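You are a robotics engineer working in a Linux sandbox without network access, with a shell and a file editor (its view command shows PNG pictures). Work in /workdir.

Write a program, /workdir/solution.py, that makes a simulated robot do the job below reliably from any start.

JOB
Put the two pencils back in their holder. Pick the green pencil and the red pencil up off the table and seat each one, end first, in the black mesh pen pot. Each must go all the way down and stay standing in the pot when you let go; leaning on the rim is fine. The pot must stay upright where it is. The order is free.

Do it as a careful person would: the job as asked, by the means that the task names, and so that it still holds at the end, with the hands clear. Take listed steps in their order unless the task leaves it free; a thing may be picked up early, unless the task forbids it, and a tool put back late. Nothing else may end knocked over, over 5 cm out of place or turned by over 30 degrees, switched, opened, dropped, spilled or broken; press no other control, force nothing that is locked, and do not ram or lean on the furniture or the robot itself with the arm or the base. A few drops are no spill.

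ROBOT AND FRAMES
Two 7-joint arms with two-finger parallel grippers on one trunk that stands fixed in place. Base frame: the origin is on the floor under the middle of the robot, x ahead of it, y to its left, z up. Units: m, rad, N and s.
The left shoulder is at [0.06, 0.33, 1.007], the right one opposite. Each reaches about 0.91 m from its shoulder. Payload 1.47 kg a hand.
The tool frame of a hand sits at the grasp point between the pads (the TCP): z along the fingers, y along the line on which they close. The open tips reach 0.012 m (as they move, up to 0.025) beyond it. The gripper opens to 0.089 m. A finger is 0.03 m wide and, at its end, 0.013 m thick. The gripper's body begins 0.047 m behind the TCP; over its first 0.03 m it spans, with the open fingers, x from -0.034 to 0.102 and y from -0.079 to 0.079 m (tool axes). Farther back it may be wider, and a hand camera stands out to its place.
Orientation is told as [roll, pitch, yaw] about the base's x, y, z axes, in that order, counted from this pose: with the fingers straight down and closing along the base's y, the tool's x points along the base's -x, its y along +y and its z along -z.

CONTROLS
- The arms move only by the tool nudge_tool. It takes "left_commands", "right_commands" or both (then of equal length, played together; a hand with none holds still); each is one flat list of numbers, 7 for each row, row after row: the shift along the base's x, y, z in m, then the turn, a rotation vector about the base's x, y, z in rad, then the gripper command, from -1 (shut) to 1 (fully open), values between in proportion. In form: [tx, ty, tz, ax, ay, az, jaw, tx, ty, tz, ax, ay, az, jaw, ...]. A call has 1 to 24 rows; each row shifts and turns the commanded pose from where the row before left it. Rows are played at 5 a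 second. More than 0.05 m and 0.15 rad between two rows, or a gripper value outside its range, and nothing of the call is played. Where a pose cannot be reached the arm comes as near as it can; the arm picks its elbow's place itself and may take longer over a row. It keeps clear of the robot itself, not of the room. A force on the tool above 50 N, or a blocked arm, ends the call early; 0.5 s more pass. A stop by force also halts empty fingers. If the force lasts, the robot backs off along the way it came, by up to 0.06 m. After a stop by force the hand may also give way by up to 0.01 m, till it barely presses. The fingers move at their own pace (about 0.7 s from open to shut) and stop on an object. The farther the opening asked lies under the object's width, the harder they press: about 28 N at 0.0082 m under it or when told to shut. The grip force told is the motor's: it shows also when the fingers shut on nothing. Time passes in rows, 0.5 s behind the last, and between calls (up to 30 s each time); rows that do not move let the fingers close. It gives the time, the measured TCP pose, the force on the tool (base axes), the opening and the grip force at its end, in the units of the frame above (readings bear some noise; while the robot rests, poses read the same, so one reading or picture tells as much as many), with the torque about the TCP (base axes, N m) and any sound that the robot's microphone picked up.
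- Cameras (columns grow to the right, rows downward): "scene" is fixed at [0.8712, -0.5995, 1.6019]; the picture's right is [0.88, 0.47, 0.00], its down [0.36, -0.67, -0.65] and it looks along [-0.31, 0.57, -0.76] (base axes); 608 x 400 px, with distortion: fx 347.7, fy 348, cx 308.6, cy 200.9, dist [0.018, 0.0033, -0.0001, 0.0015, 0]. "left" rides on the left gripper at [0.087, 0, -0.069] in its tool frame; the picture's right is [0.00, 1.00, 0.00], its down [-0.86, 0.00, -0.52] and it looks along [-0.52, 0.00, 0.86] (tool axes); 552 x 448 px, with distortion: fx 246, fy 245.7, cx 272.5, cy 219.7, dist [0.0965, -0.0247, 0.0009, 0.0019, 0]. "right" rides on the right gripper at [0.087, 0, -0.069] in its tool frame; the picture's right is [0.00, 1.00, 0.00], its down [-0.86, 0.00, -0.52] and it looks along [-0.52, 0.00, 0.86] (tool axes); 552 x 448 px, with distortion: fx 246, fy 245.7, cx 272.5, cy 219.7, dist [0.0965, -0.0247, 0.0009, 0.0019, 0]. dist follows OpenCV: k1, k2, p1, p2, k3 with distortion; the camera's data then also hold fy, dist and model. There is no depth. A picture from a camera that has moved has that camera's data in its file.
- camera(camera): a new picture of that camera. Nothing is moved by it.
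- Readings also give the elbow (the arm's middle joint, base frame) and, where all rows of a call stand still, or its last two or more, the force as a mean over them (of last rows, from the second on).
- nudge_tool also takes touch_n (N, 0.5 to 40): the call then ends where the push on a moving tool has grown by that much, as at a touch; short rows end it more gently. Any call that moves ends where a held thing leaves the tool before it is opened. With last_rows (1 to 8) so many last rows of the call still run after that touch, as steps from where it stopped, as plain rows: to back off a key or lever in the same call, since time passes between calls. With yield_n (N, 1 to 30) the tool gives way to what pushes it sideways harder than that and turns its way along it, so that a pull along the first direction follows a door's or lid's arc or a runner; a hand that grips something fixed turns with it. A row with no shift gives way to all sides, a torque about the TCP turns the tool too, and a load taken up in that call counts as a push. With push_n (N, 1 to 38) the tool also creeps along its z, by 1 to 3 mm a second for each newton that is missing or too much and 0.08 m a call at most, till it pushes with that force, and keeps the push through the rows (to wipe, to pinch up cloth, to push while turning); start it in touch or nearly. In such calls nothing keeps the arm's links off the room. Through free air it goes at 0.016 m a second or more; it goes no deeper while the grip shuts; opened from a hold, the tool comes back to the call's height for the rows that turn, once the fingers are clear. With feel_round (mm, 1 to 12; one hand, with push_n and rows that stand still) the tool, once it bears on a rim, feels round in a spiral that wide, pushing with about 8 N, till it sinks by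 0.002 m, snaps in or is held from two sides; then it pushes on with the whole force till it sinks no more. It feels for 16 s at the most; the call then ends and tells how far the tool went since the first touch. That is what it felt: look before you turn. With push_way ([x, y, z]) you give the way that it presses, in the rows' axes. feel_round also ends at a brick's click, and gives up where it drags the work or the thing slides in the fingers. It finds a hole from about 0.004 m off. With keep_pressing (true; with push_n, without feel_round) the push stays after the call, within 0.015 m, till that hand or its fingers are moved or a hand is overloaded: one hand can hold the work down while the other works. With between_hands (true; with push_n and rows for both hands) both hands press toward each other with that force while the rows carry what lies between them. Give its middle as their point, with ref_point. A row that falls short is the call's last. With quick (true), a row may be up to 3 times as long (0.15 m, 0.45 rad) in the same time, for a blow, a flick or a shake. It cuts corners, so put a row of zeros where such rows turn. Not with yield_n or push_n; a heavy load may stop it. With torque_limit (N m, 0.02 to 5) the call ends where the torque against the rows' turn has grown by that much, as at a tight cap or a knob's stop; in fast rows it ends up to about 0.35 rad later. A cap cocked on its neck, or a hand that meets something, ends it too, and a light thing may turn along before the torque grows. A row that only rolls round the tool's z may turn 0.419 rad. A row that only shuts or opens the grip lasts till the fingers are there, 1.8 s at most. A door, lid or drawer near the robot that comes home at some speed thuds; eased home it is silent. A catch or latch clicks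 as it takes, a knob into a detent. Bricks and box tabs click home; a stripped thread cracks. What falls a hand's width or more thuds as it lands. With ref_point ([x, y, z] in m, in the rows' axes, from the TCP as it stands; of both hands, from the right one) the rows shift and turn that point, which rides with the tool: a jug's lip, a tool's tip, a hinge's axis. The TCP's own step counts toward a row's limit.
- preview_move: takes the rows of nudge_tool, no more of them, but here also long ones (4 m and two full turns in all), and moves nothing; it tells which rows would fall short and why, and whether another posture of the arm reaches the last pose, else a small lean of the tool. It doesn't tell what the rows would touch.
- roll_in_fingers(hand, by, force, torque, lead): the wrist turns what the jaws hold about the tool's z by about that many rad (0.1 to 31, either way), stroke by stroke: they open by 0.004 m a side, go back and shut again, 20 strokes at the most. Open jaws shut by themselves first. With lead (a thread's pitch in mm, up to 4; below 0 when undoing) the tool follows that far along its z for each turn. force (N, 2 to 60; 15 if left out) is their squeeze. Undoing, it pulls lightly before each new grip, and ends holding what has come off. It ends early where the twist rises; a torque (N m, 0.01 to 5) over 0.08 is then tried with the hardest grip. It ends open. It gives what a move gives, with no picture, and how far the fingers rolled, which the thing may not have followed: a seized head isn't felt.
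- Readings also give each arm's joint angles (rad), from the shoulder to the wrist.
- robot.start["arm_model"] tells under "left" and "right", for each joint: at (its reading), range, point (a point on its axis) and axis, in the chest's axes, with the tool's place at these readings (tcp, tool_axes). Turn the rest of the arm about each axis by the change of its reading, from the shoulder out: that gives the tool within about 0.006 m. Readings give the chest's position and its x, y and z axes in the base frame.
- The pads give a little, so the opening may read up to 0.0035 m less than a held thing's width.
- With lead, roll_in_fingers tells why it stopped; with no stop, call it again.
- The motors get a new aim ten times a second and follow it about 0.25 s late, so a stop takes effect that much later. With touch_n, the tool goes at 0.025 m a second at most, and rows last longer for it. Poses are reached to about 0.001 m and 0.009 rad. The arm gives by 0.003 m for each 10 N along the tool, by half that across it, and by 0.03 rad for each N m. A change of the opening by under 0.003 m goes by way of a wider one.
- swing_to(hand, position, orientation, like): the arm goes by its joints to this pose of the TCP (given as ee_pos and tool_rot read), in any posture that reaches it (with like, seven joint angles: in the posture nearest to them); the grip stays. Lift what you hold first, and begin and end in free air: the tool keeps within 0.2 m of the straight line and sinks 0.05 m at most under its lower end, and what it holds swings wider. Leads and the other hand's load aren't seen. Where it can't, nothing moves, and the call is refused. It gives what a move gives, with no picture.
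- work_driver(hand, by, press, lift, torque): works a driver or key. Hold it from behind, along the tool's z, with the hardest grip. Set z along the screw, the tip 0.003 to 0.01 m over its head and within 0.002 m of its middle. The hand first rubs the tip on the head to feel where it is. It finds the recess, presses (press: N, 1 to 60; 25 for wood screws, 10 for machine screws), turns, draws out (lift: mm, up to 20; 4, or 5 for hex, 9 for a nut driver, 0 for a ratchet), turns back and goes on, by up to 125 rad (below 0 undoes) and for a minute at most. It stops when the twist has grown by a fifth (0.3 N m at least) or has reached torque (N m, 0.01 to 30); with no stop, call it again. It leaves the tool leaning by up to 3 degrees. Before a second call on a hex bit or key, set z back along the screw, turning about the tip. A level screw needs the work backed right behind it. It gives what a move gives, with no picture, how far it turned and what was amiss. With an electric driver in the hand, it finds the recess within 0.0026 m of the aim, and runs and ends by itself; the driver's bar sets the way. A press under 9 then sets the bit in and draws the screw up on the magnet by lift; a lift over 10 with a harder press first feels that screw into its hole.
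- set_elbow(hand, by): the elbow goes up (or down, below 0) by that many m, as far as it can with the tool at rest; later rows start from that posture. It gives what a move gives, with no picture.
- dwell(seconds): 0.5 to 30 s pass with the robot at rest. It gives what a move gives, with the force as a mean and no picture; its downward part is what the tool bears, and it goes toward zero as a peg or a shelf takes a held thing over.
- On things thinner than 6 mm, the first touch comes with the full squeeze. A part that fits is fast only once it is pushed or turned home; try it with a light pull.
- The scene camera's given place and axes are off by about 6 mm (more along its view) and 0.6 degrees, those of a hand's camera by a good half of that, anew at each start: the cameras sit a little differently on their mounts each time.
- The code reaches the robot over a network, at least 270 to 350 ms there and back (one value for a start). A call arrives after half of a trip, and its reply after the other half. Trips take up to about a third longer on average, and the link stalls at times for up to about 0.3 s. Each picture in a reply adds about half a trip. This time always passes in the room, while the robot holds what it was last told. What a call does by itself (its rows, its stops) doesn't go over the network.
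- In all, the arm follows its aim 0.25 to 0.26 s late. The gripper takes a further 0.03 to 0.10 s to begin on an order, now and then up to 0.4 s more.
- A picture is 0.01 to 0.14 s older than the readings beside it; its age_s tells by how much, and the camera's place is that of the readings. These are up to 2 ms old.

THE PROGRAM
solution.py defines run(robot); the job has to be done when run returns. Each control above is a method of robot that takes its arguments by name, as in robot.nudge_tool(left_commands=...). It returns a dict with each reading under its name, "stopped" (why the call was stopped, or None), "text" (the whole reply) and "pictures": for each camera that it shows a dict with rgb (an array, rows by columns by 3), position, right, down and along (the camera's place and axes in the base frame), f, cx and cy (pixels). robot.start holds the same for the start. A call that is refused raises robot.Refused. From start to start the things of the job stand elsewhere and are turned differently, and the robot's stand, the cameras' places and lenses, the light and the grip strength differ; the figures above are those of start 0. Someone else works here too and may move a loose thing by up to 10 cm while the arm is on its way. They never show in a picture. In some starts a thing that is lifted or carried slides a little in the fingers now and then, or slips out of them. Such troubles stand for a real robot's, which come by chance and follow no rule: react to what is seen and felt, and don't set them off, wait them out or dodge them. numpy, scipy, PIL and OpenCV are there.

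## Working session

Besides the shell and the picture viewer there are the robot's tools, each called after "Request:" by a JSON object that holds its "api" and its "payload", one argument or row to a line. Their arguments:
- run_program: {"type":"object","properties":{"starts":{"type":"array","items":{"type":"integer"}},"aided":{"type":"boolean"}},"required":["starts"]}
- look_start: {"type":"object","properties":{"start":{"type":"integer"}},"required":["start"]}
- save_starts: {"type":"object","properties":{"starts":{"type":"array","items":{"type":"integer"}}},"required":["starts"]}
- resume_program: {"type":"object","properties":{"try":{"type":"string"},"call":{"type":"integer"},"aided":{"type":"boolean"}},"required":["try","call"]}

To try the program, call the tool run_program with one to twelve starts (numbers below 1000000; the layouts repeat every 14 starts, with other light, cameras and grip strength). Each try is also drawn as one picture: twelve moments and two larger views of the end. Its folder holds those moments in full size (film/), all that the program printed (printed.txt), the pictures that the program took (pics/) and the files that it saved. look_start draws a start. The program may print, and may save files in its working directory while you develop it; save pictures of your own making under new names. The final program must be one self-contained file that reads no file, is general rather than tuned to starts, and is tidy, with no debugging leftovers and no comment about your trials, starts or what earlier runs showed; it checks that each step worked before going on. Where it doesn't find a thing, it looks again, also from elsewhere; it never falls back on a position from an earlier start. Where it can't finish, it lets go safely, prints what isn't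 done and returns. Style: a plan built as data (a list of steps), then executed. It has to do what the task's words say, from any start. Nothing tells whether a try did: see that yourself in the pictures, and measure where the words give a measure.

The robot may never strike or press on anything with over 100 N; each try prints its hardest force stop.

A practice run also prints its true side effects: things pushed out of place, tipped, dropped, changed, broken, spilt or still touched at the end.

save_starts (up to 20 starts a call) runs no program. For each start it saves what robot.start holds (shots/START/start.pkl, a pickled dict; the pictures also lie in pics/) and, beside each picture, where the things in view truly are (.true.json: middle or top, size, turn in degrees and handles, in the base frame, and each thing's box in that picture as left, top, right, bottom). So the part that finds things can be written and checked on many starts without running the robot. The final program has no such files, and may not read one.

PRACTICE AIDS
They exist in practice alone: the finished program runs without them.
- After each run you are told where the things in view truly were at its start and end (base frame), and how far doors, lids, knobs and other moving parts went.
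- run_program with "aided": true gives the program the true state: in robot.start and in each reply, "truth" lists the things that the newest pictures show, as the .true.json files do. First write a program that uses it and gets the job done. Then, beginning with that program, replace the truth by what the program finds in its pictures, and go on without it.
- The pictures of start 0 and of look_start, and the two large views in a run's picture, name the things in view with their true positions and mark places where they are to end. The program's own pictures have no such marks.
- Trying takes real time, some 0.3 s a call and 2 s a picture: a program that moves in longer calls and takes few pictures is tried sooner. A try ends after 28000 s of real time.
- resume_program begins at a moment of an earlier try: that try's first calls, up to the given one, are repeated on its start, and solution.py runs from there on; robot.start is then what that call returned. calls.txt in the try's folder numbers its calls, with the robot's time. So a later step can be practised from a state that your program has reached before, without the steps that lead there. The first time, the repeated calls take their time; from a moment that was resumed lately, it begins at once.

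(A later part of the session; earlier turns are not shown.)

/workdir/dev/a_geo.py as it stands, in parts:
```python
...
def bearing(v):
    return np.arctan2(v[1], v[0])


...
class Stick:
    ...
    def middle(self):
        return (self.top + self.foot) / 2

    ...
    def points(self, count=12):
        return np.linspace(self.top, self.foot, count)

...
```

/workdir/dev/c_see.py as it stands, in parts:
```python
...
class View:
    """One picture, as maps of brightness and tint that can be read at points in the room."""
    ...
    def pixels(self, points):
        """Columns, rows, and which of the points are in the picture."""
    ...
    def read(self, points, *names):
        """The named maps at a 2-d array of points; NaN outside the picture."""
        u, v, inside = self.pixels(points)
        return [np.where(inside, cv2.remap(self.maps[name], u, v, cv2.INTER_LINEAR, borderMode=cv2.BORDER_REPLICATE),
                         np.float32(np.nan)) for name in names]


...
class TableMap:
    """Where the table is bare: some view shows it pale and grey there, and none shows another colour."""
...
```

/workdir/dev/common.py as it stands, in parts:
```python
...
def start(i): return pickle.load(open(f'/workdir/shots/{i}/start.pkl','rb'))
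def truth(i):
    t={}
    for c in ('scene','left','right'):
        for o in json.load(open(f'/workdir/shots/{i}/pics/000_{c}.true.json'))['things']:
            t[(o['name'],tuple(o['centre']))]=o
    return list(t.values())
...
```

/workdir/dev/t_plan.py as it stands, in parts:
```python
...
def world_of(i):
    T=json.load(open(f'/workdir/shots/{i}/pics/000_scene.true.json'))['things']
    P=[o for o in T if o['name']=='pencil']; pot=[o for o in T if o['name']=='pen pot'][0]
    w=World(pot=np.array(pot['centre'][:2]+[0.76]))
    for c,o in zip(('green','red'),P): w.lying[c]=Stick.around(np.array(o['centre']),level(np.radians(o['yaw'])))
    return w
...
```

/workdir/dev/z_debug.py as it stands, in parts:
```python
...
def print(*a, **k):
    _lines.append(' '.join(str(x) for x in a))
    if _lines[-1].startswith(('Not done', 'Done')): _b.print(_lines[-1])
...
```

```bash
cd /workdir/dev; cat common.py mont.py t_plan.py t_see.py t_rec.py inhand.py
```

```text
import json, pickle, numpy as np, cv2
np.set_printoptions(precision=4,suppress=True,linewidth=160)
def loadpic(path):
    p=json.load(open(path[:-4]+'.json'))
    for k in ('position','right','down','along','dist'): p[k]=np.array(p[k],float)
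    p['rgb']=cv2.imread(path)[:,:,::-1].copy()
    return p
def start(i): return pickle.load(open(f'/workdir/shots/{i}/start.pkl','rb'))
def truth(i):
    t={}
    for c in ('scene','left','right'):
        for o in json.load(open(f'/workdir/shots/{i}/pics/000_{c}.true.json'))['things']:
            t[(o['name'],tuple(o['centre']))]=o
    return list(t.values())
def proj(p,X):
    X=np.asarray(X,float); d=X-p['position']
    z=d@p['along']; x=d@p['right']/z; y=d@p['down']/z
    k1,k2,p1,p2,k3=p['dist']; r2=x*x+y*y; f=1+r2*(k1+r2*(k2+r2*k3))
    return np.stack([p['f']*(x*f+2*p1*x*y+p2*(r2+2*x*x))+p['cx'],p['fy']*(y*f+p1*(r2+2*y*y)+2*p2*x*y)+p['cy']],-1)
def ray(p,uv):
    K=np.array([[p['f'],0,p['cx']],[0,p['fy'],p['cy']],[0,0,1]])
    n=cv2.undistortPoints(np.array(uv,float).reshape(-1,1,2),K,np.array(p['dist'],float)).reshape(-1,2)
    return n[:,:1]*p['right']+n[:,1:]*p['down']+p['along']
def hit(p,uv,ax,val):
    r=ray(p,uv); return p['position']+r*((val-p['position'][ax])/r[:,ax])[:,None]
def tri(ps,uvs):
    A=np.zeros((3,3));b=np.zeros(3)
    for p,uv in zip(ps,uvs):
        r=ray(p,uv)[0]; r/=np.linalg.norm(r); M=np.eye(3)-np.outer(r,r); A+=M; b+=M@p['position']
    return np.linalg.solve(A,b)
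import sys,glob,cv2,numpy as np,os
d=sys.argv[1]; fs=sorted(glob.glob(f'/workdir/runs/{d}*/pics/*.png'))
fs=[f for f in fs if not os.path.basename(f).startswith('000')]
if len(sys.argv)>2:
    lo,hi=map(int,sys.argv[2].split('-')); fs=[f for f in fs if lo<=int(os.path.basename(f)[:3])<=hi]
cols=int(sys.argv[3]) if len(sys.argv)>3 else 3
sc=float(sys.argv[4]) if len(sys.argv)>4 else 1
ims=[]
for f in fs:
    im=cv2.imread(f); c=np.zeros((448,552,3),np.uint8)
    if im.shape[1]>552: im=cv2.resize(im,(552,363),interpolation=cv2.INTER_AREA)
    c[:im.shape[0],:im.shape[1]]=im; cv2.putText(c,os.path.basename(f)[:-4],(5,20),0,0.7,(0,255,255),2); ims.append(c)
while len(ims)%cols: ims.append(ims[0]*0)
m=np.vstack([np.hstack(ims[i:i+cols]) for i in range(0,len(ims),cols)])
cv2.imwrite('/workdir/m0.png',cv2.resize(m,None,fx=sc,fy=sc,interpolation=cv2.INTER_AREA))
from common import *
exec(open('a_geo.py').read()+open('b_plan.py').read())
import time
def world_of(i):
    T=json.load(open(f'/workdir/shots/{i}/pics/000_scene.true.json'))['things']
    P=[o for o in T if o['name']=='pencil']; pot=[o for o in T if o['name']=='pen pot'][0]
    w=World(pot=np.array(pot['centre'][:2]+[0.76]))
    for c,o in zip(('green','red'),P): w.lying[c]=Stick.around(np.array(o['centre']),level(np.radians(o['yaw'])))
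    return w
if __name__=='__main__':
  for i in range(14):
    s=start(i); arms={h:Arm(s,h) for h in HANDS}; w=world_of(i)
    for c in ('green','red'):
        t=time.time(); r=next(routes(arms,c,w,lambda h,g:0),None); t=time.time()-t
        if r is None: print(i,c,'NONE',t); continue
        t2=time.time(); wo=next(watch_options(arms[HANDS[r.hand=='left']],w,r),None); t2=time.time()-t2
        print(i,c,r.hand,'cost %.2f'%r.cost,'tilt',r.grasp.tilt,'flip',r.grasp.flip,'back',r.grasp.back,'head %.2f'%r.seat.heading,r.seat.lean,r.seat.aside,'t %.1f %.1f'%(t,t2),r.entry.round(1), None if wo is None else (wo[0][:3,3].round(2),wo[1].round(1),round(wo[2],2)))
        a=level(r.seat.heading); foot=w.pot-0.025*a+0.003*UP; rim=w.pot+0.034*a+0.098*UP
        w.standing[c]=Stick(foot+0.172*unit(rim-foot),foot); del w.lying[c]
from common import *
exec(open('a_geo.py').read()+open('b_plan.py').read()+open('c_see.py').read())
import time,sys,os
def world_of(i):
    T=json.load(open(f'/workdir/shots/{i%14}/pics/000_scene.true.json'))['things']
    P=[o for o in T if o['name']=='pencil']; pot=[o for o in T if o['name']=='pen pot'][0]
    w=World(pot=np.array(pot['centre'][:2]+[0.76]))
    for c,o in zip(('green','red'),P): w.lying[c]=Stick.around(np.array(o['centre']),level(np.radians(o['yaw'])))
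    return w
if __name__=='__main__':
  for i in range(int(sys.argv[1]),int(sys.argv[2])):
    s=start(i); w=world_of(i); line='%2d '%i; t=time.time()
    for cam in ('scene','left','right'):
        v=View(s['pictures'][cam]); line+=' |'+cam[0]
        for c in ('green','red'):
            sc,st=find_lying(v,c,0.76); e=st.distance_to(w.lying[c])*1000
            line+=' %s %.2f %4.0f%s'%(c[0],sc,e,'!' if e>35 else ' ')
        sc,p=find_pot(v,0.76); e=np.linalg.norm(p-w.pot)*1000
        line+=' P %.2f %4.0f%s'%(sc,e,'!' if e>35 else ' ')
    print(line,'%.1f'%(time.time()-t),flush=True)
from common import *
exec(open('a_geo.py').read()+open('b_plan.py').read()+open('c_see.py').read())
import sys,glob,os,time
def load(dd):
    log=pickle.load(open(dd+'/log.pkl','rb'))
    fs=[f for f in sorted(glob.glob(dd+'/pics/*.png')) if not os.path.basename(f).startswith('000')]
    assert len(fs)==len(log),(len(fs),len(log))
    for e,f in zip(log,fs): e['file']=f
    return log
def pose(now,h): return frame(Rotation.from_euler('xyz',now[h+'_tool_rot']).as_matrix()@DOWN_AXES,now[h+'_ee_pos'])
if __name__=='__main__':
 for d in sys.argv[1:]:
  for dd in sorted(glob.glob(f'/workdir/runs/{d}')):
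    log=load(dd); print(dd)
    for k,e in enumerate(log):
        now=e['now']; P=[o for o in e['truth'] if o['name']=='pencil']; pot=[o for o in e['truth'] if o['name']=='pen pot']
        for h in HANDS:
            if 0.003<now[h+'_finger_gap']<0.012 and e['camera']!=h and len(P)==2 and pot:
                T=pose(now,h); i=int(np.argmin([np.linalg.norm(np.array(o['centre'])-T[:3,3]+0.05*UP) for o in P])); c=('green','red')[i]
                mid=carried(np.linalg.inv(T),[P[i]['centre']])[0]; v=View(loadpic(e['file']))
                way=unit(mid-[0.012*-np.sign(mid[0])*(mid[2]>0.025),0,0.021])
                sc,st=find_held(v,c,T,Stick.around(mid,way)); ps,pp=find_pot(v,0.76,np.array(pot[0]['centre']))
                print('  ',e['n'],e['camera'],c,'z %.2f'%T[2,3],'held %.2f'%sc,'err',((st.middle-mid)*1000).round(0),'ang %.1f'%np.degrees(np.arctan2(st.way[2],abs(st.way[0]))),'pot %.2f'%ps,((pp-pot[0]['centre'])[:2]*1000).round(0))
        if e['camera']=='scene' and min(now[h+'_finger_gap'] for h in HANDS)>0.02 and len(P)==2:
            vs=[View(loadpic(x['file'])) for x in log[k-2:k+1]]
            for c,o in zip(('green','red'),P):
                t=time.time(); sc,st=find_standing(vs,c,np.array(pot[0]['centre'][:2]+[0.76]))
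                print('   STAND',e['n'],c,'%.2f'%sc,'true z',o['centre'][2],'err',None if st is None else ((st.middle-o['centre'])*1000).round(0),'%.1fs'%(time.time()-t),[round(find_pot(v,0.76,np.array(pot[0]['centre']),0.04)[0],2) for v in vs])
from common import *
import sys,glob
from scipy.spatial.transform import Rotation as Rot
R0=np.diag([-1.,1,-1])
for d in sys.argv[1:]:
  for dd in sorted(glob.glob(f'/workdir/runs/{d}')):
    log=pickle.load(open(dd+'/log.pkl','rb')); print(dd); last=None
    for e in log:
        if not e['now']: continue
        for h in ('left','right'):
            if 0.003<e['now'][h+'_finger_gap']<0.012 and e['now']['time']!=last:
                R=Rot.from_euler('xyz',e['now'][h+'_tool_rot']).as_matrix()@R0; p=np.array(e['now'][h+'_ee_pos'])
                P=[o for o in e['truth'] if o['name']=='pencil']
                if not P: continue
                o=max(P,key=lambda o:o['centre'][2]-0.3*np.linalg.norm(np.array(o['centre'])-p)); last=e['now']['time']
                print('  ',e['n'],h,'mid in tool',R.T@(np.array(o['centre'])-p),'tilt',o['tilt'],e['now'][h+'_finger_gap'])
```

```bash
cd /workdir; cat runs/005_start2/debug.txt | cut -c1-260; cat runs/005_start2/printed.txt | head -40; ls runs/005_start2 runs/005_start2/film
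```

```text
World(table=0.76, pot=array([0.682, 0.012, 0.76 ]), lying={'green': Stick(top=array([0.7861, 0.1045, 0.764 ]), foot=array([0.9513, 0.1522, 0.764 ])), 'red': Stick(top=array([ 0.8936, -0.3531,  0.764 ]), foot=array([ 0.7747, -0.2288,  0.764 ]))}, standing={})
green left Grasp(way=array([0.9607, 0.2775, 0.    ]), tilt=0.5, flip=1, back=0.027) Seat(heading=np.float64(-1.3523525033771024), lean=0.25, aside=0.0)
   [1] t=9.4 swing_to left rows=0 [0.7452, 0.1319, 1.0394] gap 0.0888 0.0 F [0.6, -0.6, -0.3] q [ 0.48  0.55 -0.18  1.26 -0.23  0.95  0.73]  
swing True
   [2] t=16.1 swing_to right rows=0 [0.5274, -0.1355, 1.0366] gap 0.0888 0.1 F [-0.4, 0.4, 0.6] q [ 0.18 -0.25  0.14  2.3   0.48  0.6   2.37]  
swing True
   [3] t=18.7 nudge_tool left rows=5 [0.7998, 0.114, 0.9001] gap 0.0888 0.1 F [-0.9, 0.4, 0.1] q [ 0.46  0.88 -0.18  1.1  -0.23  0.77  0.78]  
   [4] camera left [('cil', [0.869, 0.117, 0.764], 16.0, 0), ('pot', [0.676, 0.02, 0.809], 20.0, 0), ('cil', [0.827, -0.281, 0.764], -46.0, 0)]
look 0.925267219543457 [0.8731 0.1182 0.764 ] 0.011562976682405296
   [5] camera right [('cil', [0.869, 0.117, 0.764], 16.0, 0), ('pot', [0.676, 0.02, 0.809], 20.0, 0), ('cil', [0.827, -0.281, 0.764], -46.0, 0)]
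pot 0.6345994472503662 [0.672 0.018 0.76 ]
   [6] t=22.1 nudge_tool left rows=3 [0.7998, 0.1141, 0.9003] gap 0.0274 0.0 F [0.2, -0.4, -0.5] q [ 0.46  0.88 -0.18  1.1  -0.23  0.77  0.78]  
   [7] t=24.6 nudge_tool left rows=4 [0.8145, 0.1014, 0.8015] gap 0.0274 0.1 F [-0.3, -0.2, -0.7] q [ 0.45  1.11 -0.18  0.98 -0.22  0.67  0.82]  
   [8] camera left [('cil', [0.816, 0.165, 0.764], 17.0, 72), ('pot', [0.676, 0.02, 0.809], 20.0, 0), ('cil', [0.827, -0.281, 0.764], -46.0, 0)]
look2 0.8357077836990356 [0.8221 0.1655 0.764 ] 0.07149323889132284
   [9] t=27.5 nudge_tool left rows=2 [0.7656, 0.1472, 0.7971] gap 0.0274 0.1 F [-0.8, 0.4, 0.5] q [ 0.48  0.87 -0.24  1.44 -0.26  0.46  0.88]  
   [10] t=30.1 nudge_tool left rows=8 [0.765, 0.1482, 0.7893] gap 0.0274 0.0 F [-0.9, 0.6, 0.9] q [ 0.48  0.88 -0.24  1.45 -0.27  0.44  0.88] stopped in row 8 (left hand): the force on the tool changed by as much as was asked; the commanded pose now li 
touch True 0.0001690528736776331
   [11] t=32.5 nudge_tool left rows=3 [0.7643, 0.1495, 0.7892] gap 0.0076 28.4 F [-0.3, 0.7, 0.5] q [ 0.48  0.88 -0.24  1.45 -0.27  0.44  0.88]  
gap 0.0076
   [12] camera left [('cil', [0.816, 0.166, 0.764], 18.0, 78), ('pot', [0.676, 0.02, 0.809], 20.0, 0), ('cil', [0.827, -0.281, 0.764], -46.0, 0)]
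   [13] t=34.9 nudge_tool left rows=4 [0.7623, 0.1479, 0.8338] gap 0.0076 28.1 F [0.2, -0.1, 0.2] q [ 0.48  0.79 -0.24  1.47 -0.27  0.51  0.85]  
gap 0.0076
   [14] camera left [('cil', [0.815, 0.164, 0.809], 17.0, 78), ('pot', [0.676, 0.02, 0.809], 20.0, 0), ('cil', [0.827, -0.281, 0.764], -46.0, 0)]
   [15] preview every row is in reach
carry [ True] True True
   [16] t=39.6 nudge_tool left rows=16 [0.689, 0.0354, 1.0211] gap 0.0 22.2 F [-0.7, 0.4, 0.3] q [0.31 0.48 0.   1.42 0.63 0.92 1.55] stopped in row 15 (left hand): the held thing left the tool; the commanded pose is now the measured one {'heard': 'thud'}
Traceback (most recent call last):
  File "solution.py", line 777, in run
    try: _run(spy)
         ~~~~^^^^^
  File "solution.py", line 725, in run
    body.move(hand, way[0][1:]); print('gap', body.gap(hand), way[1][-1], body.joints(hand))
    ~~~~~~~~~^^^^^^^^^^^^^^^^^^
  File "solution.py", line 655, in move
    raise Setback(f"the {hand} hand did not get where it was sent ({stopped or 'out of reach'})")
<run_path>.Setback: the left hand did not get where it was sent (stopped in row 15 (left hand): the held thing left the tool; the commanded pose is now the measured one)

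print('gap', body.gap(hand), way[1][-1], body.joints(hand))
    ~~~~~~~~~^^^^^^^^^^^^^^^^^^
  File "solution.py", line 655, in move
    raise Setback(f"the {hand} hand did not get where it was sent ({stopped or 'out of reach'})")
<run_path>.Setback: the left hand did not get where it was sent (stopped in row 15 (left hand): the held thing left the tool; the commanded pose is now the measured one)

runs/005_start2:
calls.txt
debug.txt
film
film.png
log.pkl
pics
printed.txt
solution.py

runs/005_start2/film:
00_0s.png
01_10s.png
02_10s.png
03_16s.png
04_22s.png
05_22s.png
06_28s.png
07_28s.png
08_33s.png
09_40s.png
10_40s.png
11_40s.png
```

View /workdir/start0/pics/000_scene.png

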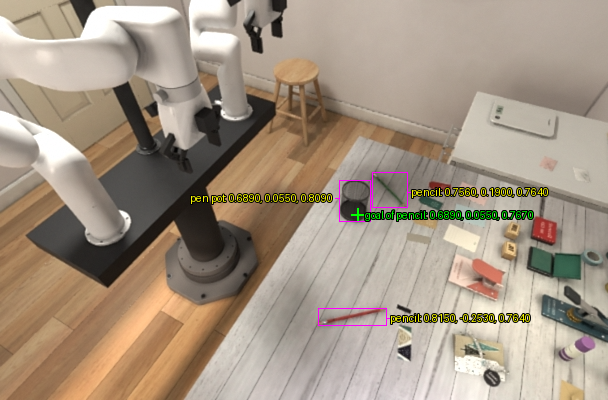

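```bash
cd /workdir/dev; cat > t_clutter.py <<'E'
from t_plan import *
for i in range(14):
    T=truth(i); w=world_of(i); out=[]
    for o in T:
        if o['name'] in('pencil','pen pot') or 'centre' not in o or 'size' not in o: continue
        c=np.array(o['centre']); s=np.array(o['size'])
        if c[2]<0.75 or max(s)>0.5: continue
        R=Rotation.from_euler('z',o.get('yaw',0),degrees=True).as_matrix()
        def dist(P): 
            l=np.abs((P-c)@R)[:,:2]-s[:2]/2
            return np.linalg.norm(np.maximum(l,0),axis=1).min()
        d=min(dist(st.points()) for st in w.lying.values()); dp=dist(w.pot[None])
        out.append((round(d,3),round(dp,2),o['name'],round(c[2]+s[2]/2-0.76,3)))
    out.sort()
    print(i,'pot',w.pot[:2],[ (st.middle[:2].round(2).tolist(),int(np.degrees(bearing(st.way)))) for st in w.lying.values()],'\n    ',[(float(a),float(b),c,float(d)) for a,b,c,d in out[:3]],'tallest',[(float(a),c,float(d)) for a,b,c,d in sorted(out,key=lambda e:-e[3])[:1]])
E
python t_clutter.py
```

```text
0 pot [0.689 0.055] [([0.76, 0.19], -32), ([0.82, -0.25], 40)] 
     [] tallest []
1 pot [0.699 0.185] [([0.55, 0.29], -99), ([0.66, -0.18], -1)] 
     [] tallest []
2 pot [0.676 0.02 ] [([0.87, 0.12], 16), ([0.83, -0.28], -45)] 
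     [] tallest []
3 pot [ 0.784 -0.25 ] [([0.69, 0.07], -54), ([0.76, -0.42], 93)] 
     [] tallest []
4 pot [ 0.633 -0.003] [([0.66, 0.25], 74), ([0.68, -0.3], 86)] 
     [] tallest []
5 pot [ 0.681 -0.048] [([0.71, 0.04], -178), ([0.58, -0.07], -86)] 
     [] tallest []
6 pot [ 0.815 -0.165] [([0.8, 0.05], -49), ([0.69, -0.3], 86)] 
     [] tallest []
7 pot [ 0.677 -0.076] [([0.83, 0.2], 53), ([0.82, -0.32], 132)] 
     [] tallest []
8 pot [0.78 0.13] [([0.63, 0.24], -35), ([0.67, -0.36], -143)] 
     [] tallest []
9 pot [ 0.68  -0.018] [([0.6, 0.18], -100), ([0.71, -0.45], 63)] 
     [] tallest []
10 pot [ 0.861 -0.162] [([0.82, 0.24], 35), ([0.74, -0.23], -124)] 
     [] tallest []
11 pot [ 0.687 -0.147] [([0.69, 0.08], 154), ([0.57, -0.12], 62)] 
     [] tallest []
12 pot [0.762 0.01 ] [([0.69, 0.17], 132), ([0.78, -0.38], -50)] 
     [] tallest []
13 pot [ 0.744 -0.223] [([0.69, 0.2], -68), ([0.65, -0.26], -91)] 
     [] tallest []
```

```bash
cd /workdir/dev; python - <<'E'
from common import *
T=truth(2)
for o in T: print({k:v for k,v in o.items() if k!='box'})
E
cat > t_map.py <<'E'
from common import *
exec(open('a_geo.py').read()+open('b_plan.py').read()+open('c_see.py').read())
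import sys
ims=[]
for i in map(int,sys.argv[1:]):
    s=start(i); row=[]
    vs=[View(s['pictures'][c]) for c in ('scene','left','right')]
    m=TableMap(vs,0.76)
    for v in vs:
        u,w,ins=v.pixels(m.grid); row.append(cv2.remap(v.picture['rgb'][:,:,::-1].copy(),u,w,cv2.INTER_LINEAR)[::-1,::-1])
    row.append(cv2.cvtColor(np.clip(m.room/0.04*200+55*(m.room>0),0,255).astype(np.uint8),cv2.COLOR_GRAY2BGR)[::-1,::-1])
    ims.append(np.hstack(row))
cv2.imwrite('/workdir/m0.png',cv2.resize(np.vstack(ims),None,fx=0.55,fy=0.55,interpolation=cv2.INTER_AREA))
E
python t_map.py 10 17 20 3 6 2
```

```text
{'name': 'pencil', 'centre': [0.869, 0.117, 0.764], 'size': [0.172, 0.008, 0.008], 'yaw': 16.0, 'tilt': 0, 'foot_top_z': [0.76, 0.768]}
{'name': 'pen pot', 'centre': [0.676, 0.02, 0.809], 'size': [0.08, 0.08, 0.098], 'yaw': 20.0, 'tilt': 0, 'foot_top_z': [0.76, 0.858]}
{'name': 'pencil', 'centre': [0.827, -0.281, 0.764], 'size': [0.172, 0.008, 0.008], 'yaw': -46.0, 'tilt': 0, 'foot_top_z': [0.76, 0.768]}
```

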